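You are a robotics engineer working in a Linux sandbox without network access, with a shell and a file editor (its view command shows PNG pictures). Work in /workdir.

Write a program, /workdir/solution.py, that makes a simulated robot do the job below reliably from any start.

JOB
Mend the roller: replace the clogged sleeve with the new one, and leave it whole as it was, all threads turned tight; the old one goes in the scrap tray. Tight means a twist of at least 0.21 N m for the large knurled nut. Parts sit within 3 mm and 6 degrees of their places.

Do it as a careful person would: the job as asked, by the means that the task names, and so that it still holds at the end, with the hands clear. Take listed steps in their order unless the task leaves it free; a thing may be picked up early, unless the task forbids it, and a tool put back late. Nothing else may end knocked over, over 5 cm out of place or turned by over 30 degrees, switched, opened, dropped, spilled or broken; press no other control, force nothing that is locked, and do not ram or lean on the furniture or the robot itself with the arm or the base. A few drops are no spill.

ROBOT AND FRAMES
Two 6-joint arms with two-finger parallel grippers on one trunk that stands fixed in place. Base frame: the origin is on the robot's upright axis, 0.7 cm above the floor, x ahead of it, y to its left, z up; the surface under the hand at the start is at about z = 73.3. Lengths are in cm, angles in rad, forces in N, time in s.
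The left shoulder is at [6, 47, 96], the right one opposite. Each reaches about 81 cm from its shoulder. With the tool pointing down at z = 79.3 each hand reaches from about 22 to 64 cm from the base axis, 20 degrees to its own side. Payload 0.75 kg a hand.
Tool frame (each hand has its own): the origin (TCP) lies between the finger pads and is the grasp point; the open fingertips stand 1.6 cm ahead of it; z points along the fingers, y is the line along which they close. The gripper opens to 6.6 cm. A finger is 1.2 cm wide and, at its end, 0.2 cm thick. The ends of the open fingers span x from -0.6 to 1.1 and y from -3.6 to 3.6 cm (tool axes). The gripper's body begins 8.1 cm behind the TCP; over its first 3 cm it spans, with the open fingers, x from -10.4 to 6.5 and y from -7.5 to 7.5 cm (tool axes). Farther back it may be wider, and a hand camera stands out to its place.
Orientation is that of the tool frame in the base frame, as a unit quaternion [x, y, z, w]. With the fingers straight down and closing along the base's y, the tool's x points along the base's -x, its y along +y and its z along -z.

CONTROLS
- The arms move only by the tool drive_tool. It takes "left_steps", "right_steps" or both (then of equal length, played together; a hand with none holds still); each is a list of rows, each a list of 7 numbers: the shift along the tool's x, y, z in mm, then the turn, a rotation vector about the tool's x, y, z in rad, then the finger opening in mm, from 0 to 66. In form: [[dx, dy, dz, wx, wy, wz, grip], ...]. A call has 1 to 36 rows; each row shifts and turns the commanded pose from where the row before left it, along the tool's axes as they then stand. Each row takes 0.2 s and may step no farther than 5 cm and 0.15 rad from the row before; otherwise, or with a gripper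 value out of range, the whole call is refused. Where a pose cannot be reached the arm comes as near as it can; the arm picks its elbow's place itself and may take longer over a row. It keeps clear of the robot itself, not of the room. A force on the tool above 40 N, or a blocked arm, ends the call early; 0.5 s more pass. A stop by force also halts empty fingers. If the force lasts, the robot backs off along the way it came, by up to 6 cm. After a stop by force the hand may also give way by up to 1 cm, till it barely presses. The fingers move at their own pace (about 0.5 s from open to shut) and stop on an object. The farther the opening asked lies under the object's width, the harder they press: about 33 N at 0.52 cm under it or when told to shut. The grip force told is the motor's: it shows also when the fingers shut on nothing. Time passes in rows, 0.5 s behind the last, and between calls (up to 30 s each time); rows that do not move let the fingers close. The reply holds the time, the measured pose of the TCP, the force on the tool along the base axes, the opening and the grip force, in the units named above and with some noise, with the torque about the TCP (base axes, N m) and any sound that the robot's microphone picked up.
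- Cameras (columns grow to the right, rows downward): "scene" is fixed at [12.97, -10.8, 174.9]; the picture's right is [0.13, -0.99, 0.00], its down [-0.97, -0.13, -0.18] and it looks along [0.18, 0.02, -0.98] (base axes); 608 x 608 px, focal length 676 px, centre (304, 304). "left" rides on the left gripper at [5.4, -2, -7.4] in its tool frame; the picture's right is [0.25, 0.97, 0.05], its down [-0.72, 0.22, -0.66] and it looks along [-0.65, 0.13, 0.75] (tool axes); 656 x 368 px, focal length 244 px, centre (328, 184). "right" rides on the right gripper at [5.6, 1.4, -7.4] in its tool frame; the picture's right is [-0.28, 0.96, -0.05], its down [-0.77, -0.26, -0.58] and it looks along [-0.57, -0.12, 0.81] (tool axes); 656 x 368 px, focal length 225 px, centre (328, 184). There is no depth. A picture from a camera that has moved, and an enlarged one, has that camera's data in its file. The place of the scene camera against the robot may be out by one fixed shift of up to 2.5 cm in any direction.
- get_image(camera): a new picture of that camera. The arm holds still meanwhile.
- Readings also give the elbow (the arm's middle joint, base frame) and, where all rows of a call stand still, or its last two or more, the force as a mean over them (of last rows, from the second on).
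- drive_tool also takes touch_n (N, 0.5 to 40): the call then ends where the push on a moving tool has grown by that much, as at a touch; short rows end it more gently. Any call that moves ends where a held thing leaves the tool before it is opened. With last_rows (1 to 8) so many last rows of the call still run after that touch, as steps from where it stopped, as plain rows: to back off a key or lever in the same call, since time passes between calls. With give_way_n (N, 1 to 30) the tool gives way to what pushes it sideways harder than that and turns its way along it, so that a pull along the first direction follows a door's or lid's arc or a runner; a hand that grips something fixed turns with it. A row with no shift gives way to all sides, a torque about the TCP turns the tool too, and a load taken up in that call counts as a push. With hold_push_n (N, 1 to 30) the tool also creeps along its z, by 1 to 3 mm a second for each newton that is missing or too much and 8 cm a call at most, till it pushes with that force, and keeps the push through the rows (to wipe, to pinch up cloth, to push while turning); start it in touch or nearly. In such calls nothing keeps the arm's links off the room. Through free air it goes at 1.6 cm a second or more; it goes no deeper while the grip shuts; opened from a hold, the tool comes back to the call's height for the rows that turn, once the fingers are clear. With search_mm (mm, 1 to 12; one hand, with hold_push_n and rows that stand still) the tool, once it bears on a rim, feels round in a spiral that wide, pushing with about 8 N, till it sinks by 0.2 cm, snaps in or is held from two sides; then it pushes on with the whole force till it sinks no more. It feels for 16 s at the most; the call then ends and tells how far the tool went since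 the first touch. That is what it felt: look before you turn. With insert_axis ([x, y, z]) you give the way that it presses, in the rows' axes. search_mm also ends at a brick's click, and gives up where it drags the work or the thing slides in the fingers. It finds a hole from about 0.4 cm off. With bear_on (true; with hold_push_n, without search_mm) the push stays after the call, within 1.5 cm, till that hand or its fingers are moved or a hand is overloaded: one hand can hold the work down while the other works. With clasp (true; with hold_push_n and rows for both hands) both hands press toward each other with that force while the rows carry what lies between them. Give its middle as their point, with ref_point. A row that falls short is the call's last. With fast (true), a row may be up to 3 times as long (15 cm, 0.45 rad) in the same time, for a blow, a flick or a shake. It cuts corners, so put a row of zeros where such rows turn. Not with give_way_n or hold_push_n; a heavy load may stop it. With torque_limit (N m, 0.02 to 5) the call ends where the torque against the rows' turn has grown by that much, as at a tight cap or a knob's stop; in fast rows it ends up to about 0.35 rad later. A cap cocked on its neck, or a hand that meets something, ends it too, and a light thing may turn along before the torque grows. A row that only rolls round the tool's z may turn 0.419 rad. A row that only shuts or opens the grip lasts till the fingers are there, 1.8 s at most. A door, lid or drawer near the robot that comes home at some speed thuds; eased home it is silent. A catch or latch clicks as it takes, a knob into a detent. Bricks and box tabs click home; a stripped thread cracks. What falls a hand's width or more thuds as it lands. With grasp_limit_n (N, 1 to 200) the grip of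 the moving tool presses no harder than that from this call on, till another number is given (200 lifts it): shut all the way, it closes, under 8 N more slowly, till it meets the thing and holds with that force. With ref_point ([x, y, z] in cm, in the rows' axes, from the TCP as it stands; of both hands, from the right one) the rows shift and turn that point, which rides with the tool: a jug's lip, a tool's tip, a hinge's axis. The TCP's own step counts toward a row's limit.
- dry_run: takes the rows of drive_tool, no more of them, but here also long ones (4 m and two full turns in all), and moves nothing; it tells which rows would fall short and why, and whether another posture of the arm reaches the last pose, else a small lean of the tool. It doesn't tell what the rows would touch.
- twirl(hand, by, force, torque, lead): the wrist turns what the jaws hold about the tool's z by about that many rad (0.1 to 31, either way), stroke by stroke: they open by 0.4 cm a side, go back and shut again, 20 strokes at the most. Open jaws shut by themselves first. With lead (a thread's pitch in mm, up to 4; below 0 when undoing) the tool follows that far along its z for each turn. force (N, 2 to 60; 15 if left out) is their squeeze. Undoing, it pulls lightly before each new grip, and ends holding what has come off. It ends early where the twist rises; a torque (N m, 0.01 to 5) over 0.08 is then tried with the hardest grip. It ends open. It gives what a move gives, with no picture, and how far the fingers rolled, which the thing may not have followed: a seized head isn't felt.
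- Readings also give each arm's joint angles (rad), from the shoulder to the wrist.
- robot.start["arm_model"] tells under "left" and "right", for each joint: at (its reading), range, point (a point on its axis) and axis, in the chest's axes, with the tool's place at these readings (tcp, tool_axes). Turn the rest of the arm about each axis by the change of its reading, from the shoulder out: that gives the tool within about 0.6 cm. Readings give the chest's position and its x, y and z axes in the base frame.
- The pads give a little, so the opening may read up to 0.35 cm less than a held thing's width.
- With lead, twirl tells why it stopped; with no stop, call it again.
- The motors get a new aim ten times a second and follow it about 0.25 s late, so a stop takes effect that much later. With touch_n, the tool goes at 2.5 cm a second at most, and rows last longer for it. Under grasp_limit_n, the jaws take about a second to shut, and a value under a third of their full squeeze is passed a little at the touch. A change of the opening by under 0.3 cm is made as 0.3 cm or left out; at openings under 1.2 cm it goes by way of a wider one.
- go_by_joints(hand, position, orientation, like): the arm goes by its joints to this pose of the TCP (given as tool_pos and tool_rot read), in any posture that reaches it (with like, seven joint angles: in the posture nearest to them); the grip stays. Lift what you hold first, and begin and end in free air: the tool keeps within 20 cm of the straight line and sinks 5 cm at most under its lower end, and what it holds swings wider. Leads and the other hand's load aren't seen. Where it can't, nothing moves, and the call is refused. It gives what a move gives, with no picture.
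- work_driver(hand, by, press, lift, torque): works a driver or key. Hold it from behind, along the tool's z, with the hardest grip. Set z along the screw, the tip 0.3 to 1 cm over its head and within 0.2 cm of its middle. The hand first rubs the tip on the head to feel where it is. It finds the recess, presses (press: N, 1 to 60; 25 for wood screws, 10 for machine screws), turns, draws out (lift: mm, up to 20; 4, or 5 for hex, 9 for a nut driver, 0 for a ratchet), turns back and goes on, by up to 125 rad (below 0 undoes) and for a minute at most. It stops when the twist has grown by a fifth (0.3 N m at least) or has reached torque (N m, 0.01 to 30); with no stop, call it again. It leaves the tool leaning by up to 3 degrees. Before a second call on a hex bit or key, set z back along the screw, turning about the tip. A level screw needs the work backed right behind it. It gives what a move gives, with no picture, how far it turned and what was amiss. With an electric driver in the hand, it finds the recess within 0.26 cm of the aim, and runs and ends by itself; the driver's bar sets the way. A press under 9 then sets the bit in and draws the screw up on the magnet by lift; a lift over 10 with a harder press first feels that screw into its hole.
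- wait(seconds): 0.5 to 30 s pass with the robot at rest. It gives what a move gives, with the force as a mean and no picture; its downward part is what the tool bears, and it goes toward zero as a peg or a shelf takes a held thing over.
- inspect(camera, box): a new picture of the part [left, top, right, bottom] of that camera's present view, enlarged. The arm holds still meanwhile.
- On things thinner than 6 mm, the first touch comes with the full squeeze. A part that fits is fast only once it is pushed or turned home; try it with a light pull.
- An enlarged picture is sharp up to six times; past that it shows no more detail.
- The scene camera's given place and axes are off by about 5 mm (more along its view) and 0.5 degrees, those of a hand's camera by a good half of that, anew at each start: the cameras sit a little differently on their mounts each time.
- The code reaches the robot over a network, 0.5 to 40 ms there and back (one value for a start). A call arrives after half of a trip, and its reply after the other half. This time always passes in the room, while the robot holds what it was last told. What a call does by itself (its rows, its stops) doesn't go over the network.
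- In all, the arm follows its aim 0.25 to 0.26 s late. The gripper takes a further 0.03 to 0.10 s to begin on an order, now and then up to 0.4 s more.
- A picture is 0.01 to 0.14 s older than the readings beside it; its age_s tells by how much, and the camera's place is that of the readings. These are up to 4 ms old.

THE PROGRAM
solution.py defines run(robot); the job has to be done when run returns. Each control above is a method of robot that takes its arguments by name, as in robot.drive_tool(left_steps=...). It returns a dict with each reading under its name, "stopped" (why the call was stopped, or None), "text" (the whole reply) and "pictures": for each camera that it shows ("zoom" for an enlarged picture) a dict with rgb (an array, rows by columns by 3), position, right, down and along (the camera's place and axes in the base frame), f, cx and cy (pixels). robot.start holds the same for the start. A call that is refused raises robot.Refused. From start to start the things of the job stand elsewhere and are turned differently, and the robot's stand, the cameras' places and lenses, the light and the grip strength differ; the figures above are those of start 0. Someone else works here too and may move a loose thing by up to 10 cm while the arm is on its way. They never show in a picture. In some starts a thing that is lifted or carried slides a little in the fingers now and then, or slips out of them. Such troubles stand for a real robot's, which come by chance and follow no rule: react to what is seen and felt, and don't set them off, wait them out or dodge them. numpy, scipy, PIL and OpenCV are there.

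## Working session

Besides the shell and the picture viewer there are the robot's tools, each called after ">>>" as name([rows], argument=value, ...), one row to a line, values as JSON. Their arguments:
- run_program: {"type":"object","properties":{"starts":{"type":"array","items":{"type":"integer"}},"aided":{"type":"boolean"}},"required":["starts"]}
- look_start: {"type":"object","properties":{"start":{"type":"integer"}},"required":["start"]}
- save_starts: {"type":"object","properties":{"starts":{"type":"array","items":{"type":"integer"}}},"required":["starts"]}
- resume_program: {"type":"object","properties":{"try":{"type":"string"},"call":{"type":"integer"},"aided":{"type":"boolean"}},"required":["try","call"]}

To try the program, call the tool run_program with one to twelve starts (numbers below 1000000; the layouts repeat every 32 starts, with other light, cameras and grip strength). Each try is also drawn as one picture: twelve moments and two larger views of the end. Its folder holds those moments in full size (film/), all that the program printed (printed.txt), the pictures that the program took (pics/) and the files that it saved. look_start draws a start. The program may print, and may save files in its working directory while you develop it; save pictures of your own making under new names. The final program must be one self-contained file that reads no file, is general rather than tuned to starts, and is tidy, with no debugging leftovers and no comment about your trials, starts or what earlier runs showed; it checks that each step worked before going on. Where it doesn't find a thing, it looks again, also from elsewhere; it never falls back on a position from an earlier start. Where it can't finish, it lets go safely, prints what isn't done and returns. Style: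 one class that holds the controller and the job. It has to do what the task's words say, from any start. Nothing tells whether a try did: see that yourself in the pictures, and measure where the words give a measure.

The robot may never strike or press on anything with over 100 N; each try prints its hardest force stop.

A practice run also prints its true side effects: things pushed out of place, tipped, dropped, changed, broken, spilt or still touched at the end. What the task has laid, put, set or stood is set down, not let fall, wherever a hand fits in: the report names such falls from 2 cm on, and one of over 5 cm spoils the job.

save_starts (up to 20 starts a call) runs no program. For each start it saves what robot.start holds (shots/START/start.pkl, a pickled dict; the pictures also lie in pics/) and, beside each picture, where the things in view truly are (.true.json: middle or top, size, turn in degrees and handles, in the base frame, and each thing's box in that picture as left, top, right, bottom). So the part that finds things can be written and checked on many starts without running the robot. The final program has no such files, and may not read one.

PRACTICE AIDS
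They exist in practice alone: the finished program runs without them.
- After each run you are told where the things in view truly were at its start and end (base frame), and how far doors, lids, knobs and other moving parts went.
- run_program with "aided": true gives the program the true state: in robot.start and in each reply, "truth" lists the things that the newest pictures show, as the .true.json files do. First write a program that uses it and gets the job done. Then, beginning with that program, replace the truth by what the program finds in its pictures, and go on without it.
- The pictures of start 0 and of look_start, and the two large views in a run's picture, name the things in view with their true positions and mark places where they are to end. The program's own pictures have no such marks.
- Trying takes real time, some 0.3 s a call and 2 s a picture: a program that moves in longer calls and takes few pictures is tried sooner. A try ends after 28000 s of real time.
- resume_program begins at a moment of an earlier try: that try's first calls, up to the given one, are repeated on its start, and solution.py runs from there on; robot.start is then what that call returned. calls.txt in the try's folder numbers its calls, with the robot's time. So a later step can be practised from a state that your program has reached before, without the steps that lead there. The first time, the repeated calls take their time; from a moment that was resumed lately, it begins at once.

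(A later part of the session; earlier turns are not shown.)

```bash
cd /workdir && cat src/45_find.py
```

```text
    # ------------------------------------------------------------------ finding things

    def likeness(self, views, name, height):
        """Map of how much the pictures show a thing's hue at a height."""
        total, count = np.zeros(MAP_SHAPE, np.float32), np.full(MAP_SHAPE, 0.5, np.float32)
        for view in views:
            picture, shown = self.from_above(view, height)
            level = np.log(picture + np.float32(6))
            total += shown * np.exp(-(length(level[..., ::2] - level[..., 1:2] - HUES[name]) / 0.35) ** 2)
            count += shown
        return total / count

    def blobs(self, likeness, radius, count):
        """The spots on the board's level where a map stands out most against its surroundings."""
        inner, outer = (cv2.blur(likeness, (int(width * radius / MAP_CELL),) * 2) for width in (1.7, 3.2))
        contrast = inner - 0.8 * outer
        for _ in range(count):
            cell = cv2.minMaxLoc(contrast)[3]
            cv2.circle(contrast, cell, int((1 + radius) / MAP_CELL), -1, -1)
            yield self.map_points(np.array(cell, float), self.board)

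    def best_guess(self, views, guesses, reaches, **freedom):
        """Fit each guess, a list of bodies, roughly, and the better ones finely. Returns merit and bodies."""
        guesses = sorted(guesses, key=lambda bodies: -self.fit(views, bodies, reaches[:1], **freedom))[:4]
        return max(((self.fit(views, bodies, reaches, **freedom), bodies) for bodies in guesses),
                   key=lambda each: each[0])

    def accept(self, merit, bodies, least):
        """Take over fitted poses if the fit is good enough."""
        if merit >= least:
            for body in bodies:
                vars(self.things.setdefault(body.name, body)).update(vars(body))
        return merit >= least

    def find_frame(self, views):
        likeness = self.likeness(views, "disc", self.board + 16) + self.likeness(views, "old sleeve", self.board + 9)
        guesses = [[make_body(name, spot + ROUND[name][2] * UP) for name in ["axle", "lower disc", *self.stack]]
                   for spot in self.blobs(likeness, 2.4, 3)]
        merit, roller = self.best_guess(views, guesses, (1.5, 0.8, 0.5), shift=0.6, scale=0.04)
        scale = roller[0].size[2]
        base = roller[0].foot - ROUND["axle"][2] * scale * UP
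        guesses = [[make_body("plate", base, scale, about(2, yaw))] for yaw in np.arange(0, 6.2, 0.2)]
        plate = self.best_guess(views, guesses, (2.5, 1.0, 0.5), shift=0.0, spin=0.1 * UP)[1]
        return self.accept(merit, roller + plate, 0.1)

    def find_tray(self, views):
        sizes = dict(scale=0.04, stretch=0.04)
        spots = self.blobs(self.likeness(views, "tray", self.board + 1), 6.0, 4)
        guesses = [[make_body("tray", spot, axes=about(2, yaw))] for spot in spots for yaw in np.arange(0, 3.1, 0.39)]
        rough = self.best_guess(views, guesses, (2.5, 1.2, 0.7), shift=(1, 1, 0), spin=0.2 * UP, **sizes)[1][0]
        guesses = [[make_body("tray", rough.foot + [x, y, 0], axes=about(2, yaw) @ rough.axes)]
                   for x, y, yaw in product(range(-2, 3), range(-2, 3), (0, np.pi / 2))]
        return self.accept(*self.best_guess(views, guesses, (1.1, 0.7, 0.7), shift=(0.5, 0.5, 0.1), spin=0.02 * UP,
                                            **sizes), 0.15)

    def find_sleeve(self, views):
        name = "new sleeve"
        likeness = sum(self.likeness(views, name, self.board + height) for height in (3, 8))
        guesses = [[make_body(name, spot, self.things["axle"].size[2])] for spot in self.blobs(likeness, 2.7, 3)]
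        return self.accept(*self.best_guess(views, guesses, (2.0, 0.8, 0.5), shift=(1, 1, 0.3)), 0.15)

    def find_spots(self, views):
        """Places on the bare board, where parts can be set down."""
        pictures, shown = map(np.array, zip(*(self.from_above(view, self.board) for view in views)))
        mosaic = np.ma.median(np.ma.array(pictures, mask=np.repeat(shown[..., None] == 0, 3, -1)), 0).filled(0)
        level = cv2.GaussianBlur(np.log(mosaic + 10), (0, 0), 2)
        points = self.map_points(np.dstack(np.indices(MAP_SHAPE, float)[::-1]), self.board)
        gaps = distance(self.things["plate"], points)
        change = level - np.median(level[(gaps > 2) & (gaps < 7)], 0)
        shade = change.mean(-1)
        bare = (np.abs(shade) < 0.25) & (length(change - shade[..., None]) < 0.08)
        room = cv2.distanceTransform(bare.astype(np.uint8), cv2.DIST_L2, 5) * MAP_CELL
        self.spots = points[::13, ::13][((room > 3) & (gaps < 16))[::13, ::13]]

    def look_over(self):
        """Calibrate the arms and find the things of the job."""
        self.use(None)
        self.things = {}
        self.overview = views = self.survey(4.0 if self.overview else 0.0)
        self.calibrate(views)
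        self.board = self.table + BOARD_THICKNESS
        if not (self.find_frame(views) and self.find_sleeve(views) and self.find_tray(views)):
            raise RuntimeError("the roller, the new sleeve and the tray are not all in sight")
        self.board = self.things["plate"].foot[2]
        self.find_spots(views)
        if not len(self.spots):
            raise RuntimeError("there is no free place on the board")

    # ------------------------------------------------------------------ close looks

    def frame(self):
        return [self.things[name] for name in ["axle", "lower disc", "plate", *self.stack]]

    def seat(self, name):
        """Where a part's foot belongs, and how far it rises to be clear of the axle."""
        axle = self.things["axle"]
        height = (ROUND[name][2] - ROUND["axle"][2]) * axle.size[2]
        return axle.foot + height * UP, extent(axle)[1] - height + 1.2

    def track(self, views, bodies, least=0.18, **freedom):
        """Fit bodies that are about where they were thought to be."""
        tries = [[copy(body) for body in bodies] for _ in range(3)]
        merits = [self.fit(views, each, (reach, 0.3, 0.2), **freedom) for each, reach in zip(tries, (1.4, 0.8, 0.4))]
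        return self.accept(max(merits), tries[np.argmax(merits)], least)

    def observe(self, arm, part):
        """Look closely at a part or at the frame that it sits on."""
        radius, height = extent(part)
        view = self.snap(arm, part.foot + 0.8 * height * part.axes[:, 2], radius + 3)
        if part.name in self.stack and part.name != "nut":
            found = self.track([view], self.frame(), 0.13, shift=0.4)
        else:
            found = self.track([view], [part], shift=0.4, spin=0.1 * (abs(part.axes[2, 2]) < 0.9))
        if not found:
            raise RuntimeError(f"the {part.name} is not where it was")
        if part.name in self.stack:
            for body in self.frame():
                body.foot = np.r_[part.foot[:2], body.foot[2]]

    def check_hold(self, arm):
        """See how the load sits in the fingers."""
        part = arm.load
        view = self.snap(arm, middle(part), length(extent(part)) + 1.5)
        position, axes = view.tool
        if not self.track([view], [part], 0.15, shift=(0.3, 0.02, 0.5), spin=(0, 0.08, 0), axes=axes):
            raise RuntimeError(f"the {part.name} sits askew in the fingers")
        arm.hold = (part.foot - position) @ axes, axes.T @ part.axes

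    # ------------------------------------------------------------------ looking again

    def revisit(self, view, *zoom):
        """Take a new picture from where an earlier one was taken."""
        self.use(view.arm)
        self.travel(view.arm, self.true_angles(view.arm, view.q))
        return self.snap(view.arm, *zoom)

    def in_turn(self, views):
        return sorted(views, key=lambda view: (view.arm is not self.active, view.arm.name))

    def look_at(self, name, point, radius):
        """Enlarged pictures of a place, from the three overview postures that have it in plainest sight."""
        ring = point + 0.6 * radius * about(2, np.arange(8) * np.pi / 4)[..., 0]
        others = [body for body in self.things.values() if body.name != name and distance(body, point) > 0.5]

        def hindrance(view):
            pixels = project(view, ring[None]).clip(-9, 9999).astype(np.float32)
            shown = cv2.remap(self.open_pixels(view, 0.04), pixels, None, cv2.INTER_NEAREST)[0] > 0
            for body in others:
                shown &= distance(body, np.linspace(ring, view.place, 30)).min(0) > 0
            return length(point - view.place) / 60 - shown.mean()

        return [self.revisit(view, point, radius) for view in self.in_turn(sorted(self.overview, key=hindrance)[:3])]

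    def changes(self, earlier, views):
        """Map of how much the bench differs from what earlier pictures from the same postures show."""
        total, count = np.zeros(MAP_SHAPE, np.float32), np.full(MAP_SHAPE, 1.0, np.float32)
        for pair in zip(earlier, views):
            (before, shown), (after, still_shown) = (self.from_above(view, self.board + 0.5) for view in pair)
            change = length(cv2.GaussianBlur(np.log((after + 12.0) / (before + 12.0)), (0, 0), 2))
            total += shown * still_shown * np.tanh(2 * change)
            count += shown * still_shown
        return total / count

    def resting_poses(self, part, spot):
        """A part standing, upside down and lying in all directions at a spot."""
        radius, height = extent(part)
        alike_ends = part.profile[0, 0] == part.profile[-1, 0]
        poses = [(0.0, 0.0), (np.pi * (not alike_ends), 0.0)]
        poses += product([np.pi / 2], np.arange(0, 3.1 if alike_ends else 6.2, 0.39))
        poses += product([1.0] if part.name in ("disc", "nut") else [], np.arange(0, 6.2, 0.52))
        for tilt, yaw in poses:
            axes = about(2, yaw) @ about(1, tilt)
            centre = spot + max(radius * np.sin(tilt), height / 2 * abs(np.cos(tilt))) * UP
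            yield make_body(part.name, centre - height / 2 * axes[:, 2], part.size[2], axes)

    def recognise(self, part, spot):
        """See whether a part rests near a spot, and how."""
        radius, height = extent(part)
        views = self.look_at(part.name, spot + height / 3 * UP, radius + 2 + height / 3)
        guesses = [[body] for body in self.resting_poses(part, spot)]
        merit, (body,) = self.best_guess(views, guesses, (0.8 + height / 5, 0.6, 0.4), shift=(0.8, 0.8, 0.4), spin=0.1)
        if body.axes[2, 2] > 0.9:
            body.axes = np.eye(3)
        return self.accept(merit, [body], 0.17)

    def is_in_place(self, name):
        """See whether a thing is where it is thought to be."""
        body = self.things[name]
        if name == "tray":
            views = self.look_at(name, body.foot + UP, 10)
            return self.accept(*self.best_guess(views, [[copy(body)]], (1.2, 0.7), shift=(0.5, 0.5, 0.1)), 0.15)
        if name == "axle":
            views = self.look_at(name, body.foot + (10 if self.stack else 3) * UP, 9)
            guesses = [[copy(each) for each in self.frame()]]
            return self.accept(*self.best_guess(views, guesses, (1.2, 0.6, 0.4), shift=(0.5, 0.5, 0.1)), 0.12)
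        return self.recognise(body, np.r_[middle(body)[:2], self.board])

    def is_on_axle(self, name):
        """See whether a part has slid down the axle."""
        part = self.things[name]
        seat, axle = self.seat(name)[0], self.things["axle"]
        if name == "old sleeve" and self.stack or distance(axle, middle(part)) > 12:
            return False
        guess = make_body(name, seat, part.size[2])
        views = self.look_at(name, middle(guess), 3 + extent(part)[1] / 2)
        return self.accept(*self.best_guess(views, [[guess]], (1.0, 0.6, 0.4), shift=(0.1, 0.1, 0.3)), 0.17)

    def search(self, name):
        """Go over the whole bench again for a thing."""
        earlier = self.in_turn(self.overview)
        views = [self.revisit(view) for view in earlier]
        if name in ("axle", "tray"):
            return self.find_tray(views) if name == "tray" else self.find_frame(views)
        part, changes = self.things[name], self.changes(earlier, views)
        points = self.map_points(np.dstack(np.indices(MAP_SHAPE, float)[::-1]), self.board + 1)
        for body in self.things.values():
            if body.profile is not None and body.name not in self.doubtful:
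                changes[distance(body, points) < 0.7] = 0
        return any(self.recognise(part, spot) for spot in self.blobs(changes, length(extent(part)) / 3 + 0.5, 6))

    def locate(self, name):
        """Make sure of a thing's place."""
        if name in GRIPS and self.is_on_axle(name):
            self.stack.append(name)
        elif not self.is_in_place(name) and not self.search(name):
            raise RuntimeError(f"the {name} is nowhere in sight")
        self.doubtful.remove(name)
```

```bash
cd /workdir && cat src/60_job.py; cat dev/jm.py dev/spy.py dev/build.sh
```

```text
    # ------------------------------------------------------------------ handling parts

    def use(self, arm):
        """Only one arm is over the board at a time."""
        if self.active and self.active is not arm:
            self.travel(self.active, self.rest_pose(self.active))
        self.active = arm

    def approach(self, arm, part, hold, rise):
        """Bring the open fingers in front of a part and look at it. Returns the tool's axes in the part's."""
        self.part = part
        self.use(arm)
        self.open_fingers(arm, 6.6)
        _, position, axes = self.stance(arm, part, hold, part.foot, rise, part.axes)
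        self.travel(arm, self.inverse(arm, position - self.stand_off(part) * axes[:, 2], axes))
        axes = part.axes.T @ axes
        self.observe(arm, part)
        return axes

    def grip(self, arm, part, hold, rise):
        """Close in on a part and take hold of it. Returns the tool's pose."""
        relative = self.approach(arm, part, hold, rise)
        axes = part.axes @ relative
        self.settle(arm, part.foot - axes @ hold[0] - (self.stand_off(part) - 2) * axes[:, 2], axes, 0.15)
        self.observe(arm, part)
        axes = part.axes @ relative
        position = part.foot - axes @ hold[0]
        arm.opening = 10 * self.gape(part)
        for height in (0.6, 0.3, 0.25, 0.2):
            self.settle(arm, position + height * UP, axes)
            if self.press(arm, position, axes, 5) > (-0.12 if part.name == "disc" else -0.4):
                break
        self.shut_fingers(arm, part)
        arm.load, arm.hold = part, ((part.foot - self.pose(arm)[0]) @ axes * [1, 0, 1], hold[1])
        return position, axes

    def draw_off(self, arm, position, axes, rise):
        """Pull the held part off the axle. Where the frame comes along with the cap, a quick tug parts them."""
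        name = arm.load.name
        left = self.press(arm, position + 1.2 * UP, axes, 30 if name == "cap" else 15)
        if name == "cap" and arm.force[2] < -14:
            self.steer(arm, position, axes, 10, step=0.1)
            self.steer(arm, position + 0.3 * UP, axes, 32)
            left = self.press(arm, position + 1.2 * UP, axes, 5)
        if left > 0.4 or arm.force[2] < -14:
            self.steer(arm, position, axes, step=0.1)
            if name == "nut":
                self.nut = "on its thread"
            raise RuntimeError(f"the {name} does not come off")
        self.stack.pop()
        if self.press(arm, position + rise * UP, axes, 12.5, step=0.3 + rise / 12) > 0.7:
            raise RuntimeError(f"the {name} catches on the axle")

    def pick_up(self, part, *ends):
        """Take a part off the axle or the board, with a grip that also suits the other places given."""
        rise = self.seat(part.name)[1] if part.name in self.stack else 4.0
        strain, arm, hold = self.choose_grip(part, [(part.foot, rise, part.axes), *ends])
        if strain > 60:
            raise RuntimeError(f"no hand can get at the {part.name}")
        position, axes = self.grip(arm, part, hold, rise)
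        if part.name in self.stack:
            self.draw_off(arm, position, axes, rise)
        else:
            self.steer(arm, position + rise * UP, axes, step=0.7)
        self.check_hold(arm)
        return arm

    def hover(self, arm, foot, rise):
        """Carry the load upright to a height over a place."""
        _, position, axes = self.stance(arm, arm.load, arm.hold, foot, rise)
        self.travel(arm, self.inverse(arm, position + rise * UP, axes))

    def upright(self, arm, foot):
        """The tool's pose that holds the load upright with its foot at a place."""
        axes = Rotation.align_vectors(UP, arm.load.axes[:, 2])[0].as_matrix() @ self.pose(arm)[1]
        return foot - axes @ arm.hold[0], axes

    def back_off(self, arm, part):
        """Open the fingers and draw them away from a part."""
        self.open_fingers(arm, max(self.gape(part), arm.width + 0.8))
        position, axes = self.pose(arm)
        self.steer(arm, position - self.stand_off(part) * axes[:, 2], axes, step=0.7)
        self.open_fingers(arm, 6.6)

    def lower(self, arm, foot, leeway):
        """Lower the load till it stands, within leeway of the expected height, and let go of it."""
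        part = arm.load
        position, axes = self.upright(arm, foot)
        self.settle(arm, position + leeway * UP, axes, 0.2)
        if not 0.3 < self.press(arm, position - (leeway + 0.3) * UP, axes, 7.5) < 2 * leeway:
            self.spots = self.spots[length(self.spots - foot) > 2.5]
            raise RuntimeError(f"there is no level place under the {part.name}")
        self.back_off(arm, part)
        part.axes = np.eye(3)

    def set_down(self, arm, foot):
        part = arm.load
        self.hover(arm, foot, 4.5)
        self.check_hold(arm)
        self.lower(arm, foot, 1.6)
        self.observe(arm, part)

    def feel_down(self, arm, seat, rise):
        """Lower the load along the axle. Where it catches, try again where the hole most likely is."""
        name = arm.load.name
        play, step = (0.25, 0.8) if "sleeve" in name else (0.11, 0.4)
        holes = 1.3 * play * self.random.normal(size=(500, 3)) * [1, 1, 0]
        odds, offset, left = np.ones(len(holes)), np.zeros(3), rise - 1.2
        position, axes = self.upright(arm, seat)
        for _ in range(7):
            self.settle(arm, position + offset + (left + 0.5) * UP, axes, 0.06)
            left = self.press(arm, position + offset - 0.5 * UP, axes, 7.5, step) - 0.5
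            if name != "nut" and 0.3 < left < rise - 2:
                left = self.press(arm, position + offset - 0.5 * UP, axes, 15) - 0.5
            if left < {"nut": 1.6, "cap": 0.5}.get(name, 0.8):
                return True
            odds[length((self.pose(arm)[0] - position - holes)[:, :2]) < play] *= 0.1
            offset = holes[np.argmax(odds @ (length(holes[:, None] - holes) < play))]
            self.press(arm, position + (left + 0.5) * UP, axes, 12.5)
        self.press(arm, position + rise * UP, axes, 12.5, 0.3 + rise / 12)
        return False

    def comes_up(self, arm):
        """Try with a light pull whether the gripped part is loose."""
        position, axes = self.pose(arm)
        left = self.press(arm, position + 0.6 * UP, axes, 5)
        self.steer(arm, position, axes)
        return left < 0.2

    def push_home(self, arm):
        """Press the cap on, harder and harder, till it snaps."""
        position, axes = self.pose(arm)
        for force in np.arange(7.5, 33, 2.5):
            if any("snap" in sound for sound in self.sounds):
                return
            self.steer(arm, position - 0.2 * UP, axes, -force)
        if self.comes_up(arm):
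            raise RuntimeError("the cap does not snap on")

    # ------------------------------------------------------------------ the nut

    def nut_pose(self, arm, roll):
        """The tool around the nut, as upright as the arm's reach allows."""
        nut = self.things["nut"]
        for lean in np.arange(0, 0.25, 0.01):
            hold = self.hold_of(nut, lean, roll, 0.0)
            axes = about(2, self.heading(arm, nut.foot)) @ hold[1].T
            position = nut.foot - axes @ hold[0]
            if length(position - arm.tool * axes[:, 2] - arm.shoulder) < REACH:
                break
        return position, axes

    def nut_gap(self):
        return self.things["nut"].foot[2] - self.seat("nut")[0][2]

    def roll(self, arm, angle, **options):
        """Turn the tool about its own axis. Returns the twist against that turn."""
        position, axes = arm.sent
        angles = np.linspace(0, angle, 2 + int(abs(angle) / 0.145))[1:]
        self.play(arm, [(position, axes @ spin) for spin in about(2, angles)], **options)
        return -np.sign(angle) * arm.twist

    def reach_nut(self):
        nut = self.things["nut"]
        arm = min(self.arms, key=lambda each: length(nut.foot - each.shoulder))
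        self.approach(arm, nut, self.hold_of(nut, 0.3), 0)
        self.settle(arm, *self.nut_pose(arm, 0), 0.3)
        return arm, nut

    def wind_back(self, arm, roll):
        """Turn the open fingers to where a stroke begins and centre them on the nut."""
        nut = self.things["nut"]
        self.open_fingers(arm, self.gape(nut))
        self.roll(arm, roll - arm.q[5])
        self.observe(arm, nut)
        self.settle(arm, *self.nut_pose(arm, self.true_angles(arm, arm.q)[5]), 0.06)

    def leave_nut(self, arm):
        nut = self.things["nut"]
        self.open_fingers(arm, self.gape(nut))
        self.roll(arm, -arm.q[5])
        _, position, axes = self.stance(arm, nut, self.hold_of(nut, 0.3), nut.foot, 0)
        self.steer(arm, position - self.stand_off(nut) * axes[:, 2], axes)

    def unscrew(self):
        """Turn the nut off its thread, with the hardest grip till it is seen to rise."""
        arm, nut = self.reach_nut()
        gaps = []
        for _ in range(16):
            self.wind_back(arm, 2.6)
            gaps.append(self.nut_gap())
            self.shut_fingers(arm, nut, 12 if gaps[-1] > gaps[0] + 0.06 else 200)
            self.roll(arm, -5.2)
            nut.foot = nut.foot + PITCH * 5.2 / (2 * np.pi) * UP
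            if self.nut_gap() > 0.45:
                self.shut_fingers(arm, nut)
                if self.comes_up(arm):
                    self.nut = "free"
                    return self.leave_nut(arm)
        raise RuntimeError("the nut does not come off its thread")

    def twist_home(self, arm, idle):
        """Make one stroke in small steps and stop where the nut is tight. Returns whether it is."""
        twist, firm = 0.1, 0
        while arm.q[5] < 2.6:
            before = arm.q[5]
            twist = self.roll(arm, np.clip(0.8 * (0.35 - twist), 0.05, 0.22)) - idle
            firm += twist > 0.27
            if twist > 0.35 or firm > 3:
                return True
            if arm.q[5] - before < 0.005:
                break
        return False

    def screw_on(self):
        """Run the nut down with a light grip, and turn it tight with the hardest."""
        arm, nut = self.reach_nut()
        self.nut = "on its thread"
        idle = np.median([self.roll(arm, 0.1) for _ in range(7)])
        for _ in range(20):
            self.wind_back(arm, -2.6)
            if self.nut_gap() > 0.35:
                self.shut_fingers(arm, nut, 12)
                self.roll(arm, 5.2, torque_limit=0.1)
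                continue
            self.shut_fingers(arm, nut)
            if self.twist_home(arm, idle):
                self.nut = "tight"
                return self.leave_nut(arm)
        raise RuntimeError("the nut does not turn tight")

    # ------------------------------------------------------------------ the job

    def measure_roller(self):
        """Find the roller's size by close looks from three sides."""
        cap = self.things["cap"]
        _, arm, hold = self.choose_grip(cap, [(cap.foot, 0)])
        self.approach(arm, cap, hold, 0)
        views = []
        for angle in (-2.1, 2.1, 0.0):
            self.roll(arm, angle - arm.q[5])
            views.append(self.snap(arm, self.things["bush"].foot, 5))
        if not self.track(views, self.frame(), 0.1, shift=0.3, scale=0.02):
            raise RuntimeError("the roller is not where it was")
        self.fit(views, [self.things["nut"]], (0.4, 0.2), shift=0.2 * UP)
        self.fit(views, self.frame(), (0.2, 0.15), shift=0.1, scale=0.01)
        self.things["new sleeve"].size = cap.size
        self.measured = True

    def park(self, name):
        arm = self.pick_up(self.things[name])
        self.set_down(arm, self.choose_spot(arm))

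    def is_scrapped(self):
        tray = self.things["tray"]
        place = (middle(self.things["old sleeve"]) - tray.foot) @ tray.axes
        return np.all(np.abs(place) < [5.5, 4.0, 6.8])

    def scrap(self):
        foot = self.things["tray"].foot + 0.45 * UP
        self.set_down(self.pick_up(self.things["old sleeve"], (foot, 4.5)), foot)
        self.doubtful.append("tray")

    def put_on(self, name):
        part = self.things[name]
        arm = self.pick_up(part, self.seat(name))
        seat, rise = self.seat(name)
        self.hover(arm, seat, rise + 1.5)
        self.check_hold(arm)
        self.sounds = []
        for _ in range(3):
            self.settle(arm, *self.upright(arm, seat + (rise + 0.3) * UP), 0.3)
            if self.stack:
                self.track([self.snap(arm, seat + 2 * UP, 4.5)], self.frame(), 0.13, shift=(0.3, 0.3, 0.1))
            self.check_hold(arm)
            seat, rise = self.seat(name)
            if self.feel_down(arm, seat, rise):
                break
        else:
            raise RuntimeError(f"the {name} does not go on")
        if name == "cap":
            self.push_home(arm)
        self.back_off(arm, part)
        part.foot, part.axes = np.r_[seat[:2], (part.foot if name == "nut" else seat)[2]], np.eye(3)
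        self.stack.append(name)
        self.observe(arm, part)
        self.fitted.append(name)

    def next_step(self):
        """Do the next thing that is left to do. Returns whether there was any."""
        if not len(self.spots):
            self.look_over()
        elif self.doubtful:
            self.locate(self.doubtful[0])
        elif not self.measured:
            self.measure_roller()
        elif self.stack[-1:] == ["nut"] and not self.fitted and self.nut != "free":
            self.unscrew()
        elif "old sleeve" in self.stack[:-1]:
            self.park(self.stack[-1])
        elif not self.is_scrapped():
            self.scrap()
        elif "nut" in self.fitted and self.nut != "tight":
            self.screw_on()
        elif self.fitted != ORDER:
            self.put_on(ORDER[len(self.fitted)])
        else:
            self.use(None)
            return False
        return True

    def free_hand(self):
        """After trouble: set down what is held, draw back, and note what has to be looked at again."""
        arm, part = self.active, self.part
        if part is None:
            return
        if arm.load and part.name not in self.stack:
            position, axes = self.pose(arm)
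            seat, rise = self.seat(part.name)
            on_axle = length((part.foot - seat)[:2]) < 2.5
            self.press(arm, position + max((seat[2] + rise - part.foot[2]) * on_axle, 2) * UP, axes, 12.5, 1.0)
            spot = self.choose_spot(arm)
            self.hover(arm, spot, 4.5)
            self.lower(arm, spot, 3.0)
        else:
            self.back_off(arm, part)
        self.part = None
        if self.stack[-1:] == [part.name] and part.name not in self.fitted:
            self.stack.pop()
        self.doubtful = ["axle", "tray"] + [part.name] * (part.name not in self.stack)

    def mend(self):
        for _ in range(4):
            try:
                self.free_hand()
                while self.next_step():
                    self.part = None
                return
            except (RuntimeError, self.robot.Refused) as trouble:
                print(f"Trouble: {trouble}.")
        raise RuntimeError("gave up")
def job(r):
    import spy
    spy.install(globals(),r)
    m=RollerMender(r);m.mend();print('DONE',r.t);print('DONE',file=r.so)
import numpy as np,pickle,copy,types,os
def short(x):
    if isinstance(x,types.SimpleNamespace):return getattr(x,'name','view')
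    if isinstance(x,np.ndarray):return str(x.round(2)) if x.ndim==1 and len(x)<7 else ''
    if isinstance(x,(float,np.floating)):return '%.2f'%x
    if isinstance(x,(list,tuple)):return '('+' '.join(filter(None,map(short,x[:3])))+')'
    if isinstance(x,dict):return str(x.get('stopped') or '')
    return '' if x is None else str(x)
def install(G,r):
    C=G['RollerMender'];depth=[0];r.fits=[];r.states={}
    def wrap(n,head=False,extra=None):
        if not hasattr(C,n):return
        f=getattr(C,n)
        def g(m,*a,**k):
            i=len(r.log);A=' '.join(filter(None,map(short,a)));pad=' '*depth[0]
            if head:print(f'{pad}>{n} {A} #{i} t{r.t}')
            pre=extra and extra(m,*a,**k)
            depth[0]+=1
            try:o=f(m,*a,**k)
            except Exception as e:print(f'{pad}{n} RAISED {e}');r.so.write(f'{n}: {e} #{len(r.log)-1}\n'*(depth[0]==1));raise
            finally:depth[0]-=1
            if not head:print(f'{pad}{n} {A} ={short(o)} #{i}+{len(r.log)-i}',pre() if pre else '')
            return o
        setattr(C,n,g)
    for n in 'look_over measure_roller park scrap put_on unscrew screw_on twist_home free_hand locate search recognise is_on_axle tip_over push_home'.split():wrap(n,True)
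    def pos(m,arm,p,axes,*a,**k):return lambda:'e%s F%s w%.2f'%(((m.pose(arm)[0]-p)*10).round(1),arm.force.round(0),arm.width)
    wrap('settle',extra=pos);wrap('press',extra=pos)
    wrap('shut_fingers',extra=lambda m,arm,*a:lambda:'w%.2f %.0fN'%(arm.width,arm.squeeze))
    wrap('roll',extra=lambda m,arm,*a,**k:lambda:'q%.2f T%.2f w%.2f'%(arm.q[5],arm.twist,arm.width))
    def hold(m,arm,*a,**k):
        h=arm.hold;return lambda:'d%s tilt%s'%(((arm.hold[0]-h[0])*10).round(1),np.degrees(G['turn_vector'](arm.hold[1]@h[1].T)).round(1))
    wrap('check_hold',extra=hold)
    def acc(m,merit,bodies,*a,**k):
        b=bodies[0];o=m.things.get(b.name);s='d%s'%((b.foot-o.foot)*10).round(1) if o else str(b.foot)
        return lambda:s+' s%.3f'%b.size[2]
    wrap('accept',extra=acc)
    for n in 'choose_grip choose_spot'.split():wrap(n)
    f=C.fit
    def fit(m,views,bodies,*a,**k):
        o=f(m,views,bodies,*a,**k)
        if len(views)<8:r.fits.append(dict(views=[getattr(v,'i',0) for v in views],bodies=[copy.copy(b) for b in bodies],things={n:copy.copy(b) for n,b in m.things.items()},merit=o))
        return o
    C.fit=fit
    sn=C.snap
    def snap(m,*a,**k):
        v=sn(m,*a,**k);v.i=len(r.log)-1;r.cal=(m.table,[(x.flaws,x.camera_shift,x.camera_turn) for x in m.arms]);r.states[v.i]=dict(things={n:copy.copy(b) for n,b in m.things.items()},stack=list(m.stack),board=m.board,load=v.arm.load and v.arm.load.name);return v
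    C.snap=snap
    r.keep={}
    def keep(m):r.keep[len(r.log)-1]=(r.t,pickle.dumps({k:v for k,v in vars(m).items() if k!='robot'}))
    ns=C.next_step
    def next_step(m):
        keep(m)
        try:return ns(m)
        except Exception:keep(m);raise
    C.next_step=next_step
def resume(m,r):
    import glob
    st=r.start
    for f in sorted(glob.glob('/workdir/runs/*/keep.pkl'))[::-1]:
        for i,(t,s) in pickle.load(open(f,'rb')).items():
            if abs(t-st['t'])<25:
                v=pickle.loads(s)
                if all(np.abs(a.q-b.q).max()<0.01 for a,b in zip(v['arms'],m.arms)):vars(m).update(v);print('resumed',f,i);return True
    raise SystemExit('no state')
cd /workdir; cat src/*.py > solution.py
if [ -n "$1" ]; then printf "\nimport sys;sys.path.insert(0,'/workdir/dev')\nfrom rec import *\ndef run(robot): harness(robot,job)\n" >> solution.py; cat $1 >> solution.py; fi
```

```bash
cd /workdir && sh dev/build.sh dev/jm.py && cat dev/rec.py dev/why.sh
```

```text
import sys,pickle,time,traceback,numpy as np
np.set_printoptions(precision=2,suppress=True,linewidth=200)
class Rec:
    """wraps the robot, logs calls"""
    def __init__(s,robot):
        s._r=robot;s.start=robot.start;s.Refused=robot.Refused;s.log=[('start',{},robot.start)];s.truth={};s.note(robot.start)
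    def note(s,d):
        if 't' in d:s.t=d['t']
        for t in d.get('truth') or []:
            n=t['name']
            if n=='blue end disc' and t['tilt']<20 and 78.5<t['centre'][2]<82.5: n='lower disc'
            s.truth[n]=dict(t,at=len(s.log))
    def __getattr__(s,n):
        f=getattr(s._r,n)
        def g(**k):
            d=f(**k);s.log.append((n,k,d));s.note(d)
            ex=[l for l in d['text'].split('\n') if not l.startswith(('t:','left_','right_','chest','stops so far')) and 'joints allow' not in l]
            if ex and n not in('get_image','inspect'):print('      !',len(s.log)-1,d.get('t'),' | '.join(ex)[:260])
            return d
        return g
    def save(s):
        out=[]
        for i,(n,k,d) in enumerate(s.log):
            d=dict(d)
            if i and d.get('pictures'): d['pictures']={c:{a:b for a,b in p.items() if a!='rgb'} for c,p in d['pictures'].items()}
            out.append((n,k,d))
        pickle.dump(out,open('log.pkl','wb'))
        if 'cal' in vars(s):pickle.dump(s.cal,open('cal.pkl','wb'));pickle.dump((s.fits,s.states),open('fits.pkl','wb'));pickle.dump(s.keep,open('keep.pkl','wb'))
def harness(robot,job):
    so=sys.stdout;sys.stdout=open('out.txt','w',buffering=1);r=Rec(robot);r.so=so;t=time.time()
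    try: job(r)
    except Exception: traceback.print_exc(file=sys.stdout);print('CRASH',file=so)
    finally: print('real %.0f s cpu %.0f'%(time.time()-t,time.process_time()));r.save();sys.stdout=so
def load(run):
    import glob,cv2
    d=glob.glob(f'/workdir/runs/{run}')[0]
    L=pickle.load(open(d+'/log.pkl','rb'))
    F=sorted([f for f in glob.glob(d+'/pics/*.png') if not f.split('/')[-1].startswith('000')],key=lambda f:int(f.split('/')[-1].split('_')[0]))
    P=[p for n,k,r in L[1:] for p in (r.get('pictures') or {}).values()]
    for p,f in zip(P[::-1],F[::-1]): p['rgb']=cv2.imread(f)[...,::-1].copy();p['file']=f
    return L
# usage: why.sh run n starts...
r=$1;n=$2;shift;shift
for s in $@; do echo "== $s $(tail -1 runs/${r}_start$s/out.txt)"; grep -m1 -B$n RAISED runs/${r}_start$s/out.txt | cut -c1-170; done
```

>>> run_program(starts=[0,1,3,9], aided=true)

```text
start 0: the program did not end by itself; ended at 597 s after 495 calls; force stops 0; side effects: none; picture: runs/027_start0/film.png
truly, at the start (base frame, cm): new sleeve middle [39.5, -22.4, 79.1], turned -85.0 degrees; blue end disc middle [37.2, -2.4, 88.6], turned -86.0 degrees; steel bush middle [37.2, -2.4, 90.2], turned -86.0 degrees; large knurled nut middle [37.2, -2.4, 92.0], turned 149.0 degrees; black tip cap middle [37.2, -2.4, 94.1], turned -86.0 degrees; clogged sleeve middle [37.2, -2.4, 83.9], turned -86.0 degrees; scrap top [26.4, -21.8, 74.7], turned 86.0 degrees; paint roller frame middle [36.7, 5.1, 84.1], turned -86.0 degrees; scrap tray middle [26.4, -21.8, 75.5], turned 86.0 degrees; roller job board middle [34.2, -5.0, 73.8], turned -93.0 degrees; roller leaflet middle [68.9, -6.6, 86.6], turned -79.0 degrees
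truly, at the end (base frame, cm): blue end disc middle [36.7, -2.7, 79.2], turned -88.0 degrees; new sleeve middle [36.5, -28.2, 79.1], turned -81.0 degrees; blue end disc middle [46.5, -17.6, 75.3], turned -147.0 degrees; steel bush middle [38.7, -13.7, 74.8], turned -94.0 degrees; large knurled nut middle [46.3, -5.9, 75.2], turned 103.0 degrees; black tip cap middle [46.5, -11.7, 75.1], turned -100.0 degrees; clogged sleeve middle [26.6, -21.8, 79.5], turned -95.0 degrees; scrap top [26.4, -21.8, 74.7], turned 86.0 degrees; scrap tray middle [26.4, -21.8, 75.5], turned 86.0 degrees; roller job board middle [34.2, -5.0, 73.8], turned -93.0 degrees; paint roller frame middle [36.4, 4.8, 84.1], turned -88.0 degrees
put_on: the new sleeve is not where it was #470

start 1: the program did not end by itself; ended at 1051 s after 881 calls; force stops 0; side effects: none; picture: runs/027_start1/film.png
truly, at the start (base frame, cm): blue end disc middle [46.5, 6.9, 79.6], turned -41.0 degrees; new sleeve middle [46.9, 20.6, 79.5], turned 96.0 degrees; blue end disc middle [46.5, 6.9, 89.3], turned -41.0 degrees; steel bush middle [46.5, 6.9, 91.0], turned -41.0 degrees; large knurled nut middle [46.5, 6.9, 92.7], turned -1.0 degrees; black tip cap middle [46.5, 6.9, 94.9], turned -41.0 degrees; clogged sleeve middle [46.5, 6.9, 84.5], turned -41.0 degrees; scrap top [47.6, -16.7, 75.0], turned 130.0 degrees; paint roller frame middle [40.7, 12.0, 84.7], turned -41.0 degrees; roller job board middle [42.2, 2.4, 74.2], turned -50.0 degrees; scrap tray middle [47.6, -16.7, 75.8], turned 130.0 degrees; roller leaflet middle [67.5, 23.3, 87.0], turned -48.0 degrees
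truly, at the end (base frame, cm): blue end disc middle [46.5, 6.8, 79.6], turned -40.0 degrees; new sleeve middle [46.5, 6.8, 84.5], turned 81.0 degrees; blue end disc middle [46.5, 6.8, 89.3], turned -48.0 degrees; steel bush middle [46.5, 6.8, 91.0], turned -41.0 degrees; large knurled nut middle [46.5, 6.9, 92.6], turned 142.0 degrees; black tip cap middle [34.3, -2.4, 75.5], turned -41.0 degrees; clogged sleeve middle [47.8, -16.5, 79.9], turned -161.0 degrees; scrap top [47.7, -16.7, 75.0], turned 130.0 degrees; scrap tray middle [47.7, -16.7, 75.8], turned 130.0 degrees; roller job board middle [42.2, 2.4, 74.2], turned -50.0 degrees
put_on: the cap is not where it was #851

start 3: the program ran to its end; ended at 1202 s after 994 calls; force stops 0; side effects: none; picture: runs/027_start3/film.png
truly, at the start (base frame, cm): blue end disc middle [40.6, 3.8, 80.5], turned -85.0 degrees; new sleeve middle [49.3, -3.4, 80.4], turned 74.0 degrees; blue end disc middle [40.6, 3.8, 90.6], turned -85.0 degrees; steel bush middle [40.6, 3.8, 92.4], turned -85.0 degrees; large knurled nut middle [40.6, 3.8, 94.0], turned -85.0 degrees; black tip cap middle [40.6, 3.8, 96.4], turned -85.0 degrees; clogged sleeve middle [40.6, 3.8, 85.6], turned -85.0 degrees; scrap top [36.3, -14.7, 75.6], turned -93.0 degrees; paint roller frame middle [39.9, 11.8, 85.8], turned -85.0 degrees; scrap tray middle [36.3, -14.7, 76.4], turned -93.0 degrees; roller job board middle [35.6, 1.8, 74.8], turned -92.0 degrees
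truly, at the end (base frame, cm): blue end disc middle [40.1, 3.9, 80.5], turned -87.0 degrees; new sleeve middle [40.1, 3.9, 85.5], turned 81.0 degrees; blue end disc middle [40.1, 3.9, 90.6], turned -88.0 degrees; steel bush middle [40.1, 3.9, 92.3], turned -91.0 degrees; large knurled nut middle [40.1, 3.9, 94.0], turned -130.0 degrees; black tip cap middle [40.1, 3.9, 96.4], turned -82.0 degrees; clogged sleeve middle [36.4, -14.8, 80.8], turned -100.0 degrees; scrap top [36.3, -14.7, 75.6], turned -93.0 degrees
DONE

start 9: the program ran to its end; ended at 1201 s after 1009 calls; force stops 0; side effects: none; picture: runs/027_start9/film.png
truly, at the start (base frame, cm): blue end disc middle [41.1, -9.1, 80.0], turned -86.0 degrees; new sleeve middle [50.3, -20.5, 80.0], turned -135.0 degrees; blue end disc middle [41.1, -9.1, 89.4], turned -86.0 degrees; steel bush middle [41.1, -9.1, 91.0], turned -86.0 degrees; large knurled nut middle [41.1, -9.1, 92.8], turned -33.0 degrees; black tip cap middle [41.1, -9.1, 94.8], turned -86.0 degrees; clogged sleeve middle [41.1, -9.1, 84.7], turned -86.0 degrees; scrap top [27.7, -29.2, 75.6], turned 92.0 degrees; paint roller frame middle [40.6, -1.7, 85.0], turned -86.0 degrees; roller job board middle [35.7, -9.2, 74.8], turned -91.0 degrees; scrap tray middle [27.7, -29.2, 76.4], turned 92.0 degrees
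truly, at the end (base frame, cm): blue end disc middle [40.8, -9.1, 80.1], turned -87.0 degrees; new sleeve middle [40.8, -9.0, 84.7], turned -113.0 degrees; blue end disc middle [40.8, -9.0, 89.4], turned -29.0 degrees; steel bush middle [40.7, -9.0, 91.0], turned -110.0 degrees; large knurled nut middle [40.8, -9.1, 92.6], turned -30.0 degrees; black tip cap middle [40.8, -9.1, 94.8], turned -86.0 degrees; clogged sleeve middle [28.0, -28.7, 80.4], turned -101.0 degrees; scrap top [27.8, -29.1, 75.6], turned 92.0 degrees; scrap tray middle [27.8, -29.1, 76.4], turned 92.0 degrees
DONE
```

```bash
cd /workdir; ls runs/027_start0; cat runs/027_start0/printed.txt | tail; tail -30 runs/027_start0/out.txt; tail -20 runs/027_start1/out.txt; tail -5 runs/027_start0/calls.txt; free -m; dmesg 2>/dev/null | tail -5
```

```text
calls.txt
film
film.png
out.txt
pics
printed.txt
solution.py
put_on: the new sleeve is not where it was #470
 press right [ 47.4  -18.04  75.47] 7.50 =1.55 #371+11 e[ 1.   0.7 15.5] F[-4. -2. 14.] w4.07
 accept 0.38 (disc) 0.18 =True #388+0 d[-0.4 -0.2 -0.4] s0.965
>scrap  #388 t489.4
 choose_grip old sleeve (([37.54 -3.04 78.97] 16.15) ([ 27.12 -22.02  74.56] 4.50)) =(0.11 right ([2.43 0.   7.33])) #388+0 
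 accept 0.33 (axle lower disc plate) 0.13 =True #394+0 d[-0.1  0.5 -0.7] s0.965
 settle right [37.01 -3.91 90.53] 0.15 = #394+1 e[-1.4  0.2  1. ] F[ -6. -10.   1.] w6.59
 accept 0.31 (axle lower disc plate) 0.13 =True #397+0 d[-0.1 -0.1  0.5] s0.965
 settle right [37.6  -2.86 87.27] = #397+1 e[-0.4  0.5 -1.2] F[ -7. -10.   1.] w6.59
 press right [37.6  -2.86 86.67] 5 =-0.04 #398+1 e[-0.3  0.4 -0.4] F[-2. -3.  3.] w6.59
 shut_fingers right old sleeve = #399+2 w5.11 33N
 press right [37.6  -2.86 87.87] 15 =-0.03 #401+9 e[0.7 1.1 0.3] F[ 3.  4. -2.] w5.11
 press right [ 37.6   -2.86 102.82] 12.50 =-0.10 #410+12 e[-0.8 -1.2  1. ] F[-5. -9. -6.] w5.11
  accept 0.33 (old sleeve) 0.15 =True #424+0 d[1.2 1.7 0.2] s0.965
 check_hold right = #422+2 d[-1.9 -0.1 -0. ] tilt[-0.1 -0.5 -0.1]
  accept 0.39 (old sleeve) 0.15 =True #430+0 d[ 0.2 -0.1 -0.4] s0.965
 check_hold right = #428+2 d[ 0.1 -0.1  0.2] tilt[-0.   0.4 -0.1]
 settle right [ 27.12 -21.98  83.68] 0.20 = #430+1 e[1.  1.4 1.5] F[-1.  2.  4.] w5.11
 press right [ 27.12 -21.98  80.18] 7.50 =1.98 #431+13 e[ 1.   1.1 19.8] F[-1.  0. 13.] w5.11
 accept 0.34 (old sleeve) 0.18 =True #450+0 d[-0.3 -0.7 -1.1] s0.965
>locate tray #450 t549.8
 accept 0.61 (tray) 0.15 =True #465+0 d[ 0.4 -0.2  2.1] s0.983
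>put_on new sleeve #465 t565.0
 choose_grip new sleeve (([ 40.23 -22.72  74.29] 4.00) ([37.52 -3.   78.95] 16.15)) =(0.05 right ([2.43 0.   7.33])) #465+0 
 accept 0.03 (new sleeve) 0.18 =False #471+0 d[3.3 4.7 8.2] s0.965
put_on RAISED the new sleeve is not where it was
Trouble: the new sleeve is not where it was.
>free_hand  #471 t572.1
>locate axle #474 t576.6
 accept 0.26 (axle lower disc plate) 0.12 =True #489+0 d[ 0.5 -0.1  0.1] s0.965
>locate tray #489 t591.5
  roll left 0.22 =0.15 #833+1 q0.89 T-0.15 w2.77
  roll left 0.22 =0.11 #834+1 q1.11 T-0.11 w2.79
  roll left 0.22 =0.16 #835+1 q1.33 T-0.16 w2.79
  roll left 0.22 =0.17 #836+1 q1.55 T-0.17 w2.79
  roll left 0.22 =0.19 #837+1 q1.77 T-0.19 w2.79
  roll left 0.21 =0.19 #838+1 q1.97 T-0.19 w2.79
  roll left 0.21 =0.35 #839+1 q2.18 T-0.35 w2.79
  roll left 0.08 =0.42 #840+1 q2.25 T-0.42 w2.79
  roll left 0.05 =0.49 #841+1 q2.30 T-0.49 w2.79
 roll left -2.30 =0.07 #844+1 q-0.00 T0.07 w4.59
>put_on cap #846 t1009.8
 choose_grip cap (([37.45  1.49 74.31] 4.00) ([46.46  6.67 93.68] 2.09)) =(0.77 left ([0.54 0.   1.82])) #846+0 
 accept 0.02 (cap) 0.18 =False #852+0 d[-4.5 -0.4 -1.4] s0.991
put_on RAISED the cap is not where it was
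Trouble: the cap is not where it was.
>free_hand  #852 t1015.4
>locate axle #855 t1019.5
 accept 0.26 (axle lower disc plate) 0.12 =True #871+0 d[ 1.5 -1.7  0.8] s0.991
>locate tray #871 t1038.6
 accept 0.50 (tray) 0.15 =True #882+0 d[ 0.1 -0.5  0. ] s1.058
491 593.7 s inspect
492 595.1 s go_by_joints
493 596.3 s go_by_joints
494 597.3 s wait
495 597.3 s inspect
               total        used        free      shared  buff/cache   available
Mem:            3984         381        2639          13        1196        3603
Swap:              0           0           0
```

```bash
cd /workdir && grep -n "RAISED\|Trouble" runs/027_start*/out.txt; tail -1 runs/027_start3/out.txt runs/027_start9/out.txt; cat /sys/fs/cgroup/memory.max /sys/fs/cgroup/memory.peak /sys/fs/cgroup/memory.events 2>/dev/null; ls -la runs/027_start3
```

```text
runs/027_start0/out.txt:150:put_on RAISED the new sleeve is not where it was
runs/027_start0/out.txt:151:Trouble: the new sleeve is not where it was.
runs/027_start1/out.txt:341:put_on RAISED the cap is not where it was
runs/027_start1/out.txt:342:Trouble: the cap is not where it was.
total 1238456
drwxr-xr-x  4 agent agent       4096 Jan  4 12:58 .
drwxr-xr-x 58 agent agent       4096 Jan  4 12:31 ..
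-rw-r--r--  1 agent agent        726 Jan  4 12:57 cal.pkl
-rw-r--r--  1 agent agent      22200 Jan  1  1970 calls.txt
drwxr-xr-x  2 agent agent       4096 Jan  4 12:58 film
-rw-r--r--  1 agent agent    1045653 Jan  1  1970 film.png
-rw-r--r--  1 agent agent     362925 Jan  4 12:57 fits.pkl
-rw-r--r--  1 agent agent 1260434499 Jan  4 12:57 keep.pkl
-rw-r--r--  1 agent agent    6164010 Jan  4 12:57 log.pkl
-rw-r--r--  1 agent agent      23285 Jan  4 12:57 out.txt
drwxr-xr-x  2 agent agent      12288 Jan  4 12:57 pics
-rw-r--r--  1 agent agent          5 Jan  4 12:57 printed.txt
-rw-r--r--  1 agent agent      69788 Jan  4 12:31 solution.pytail: option used in invalid context -- 1
```

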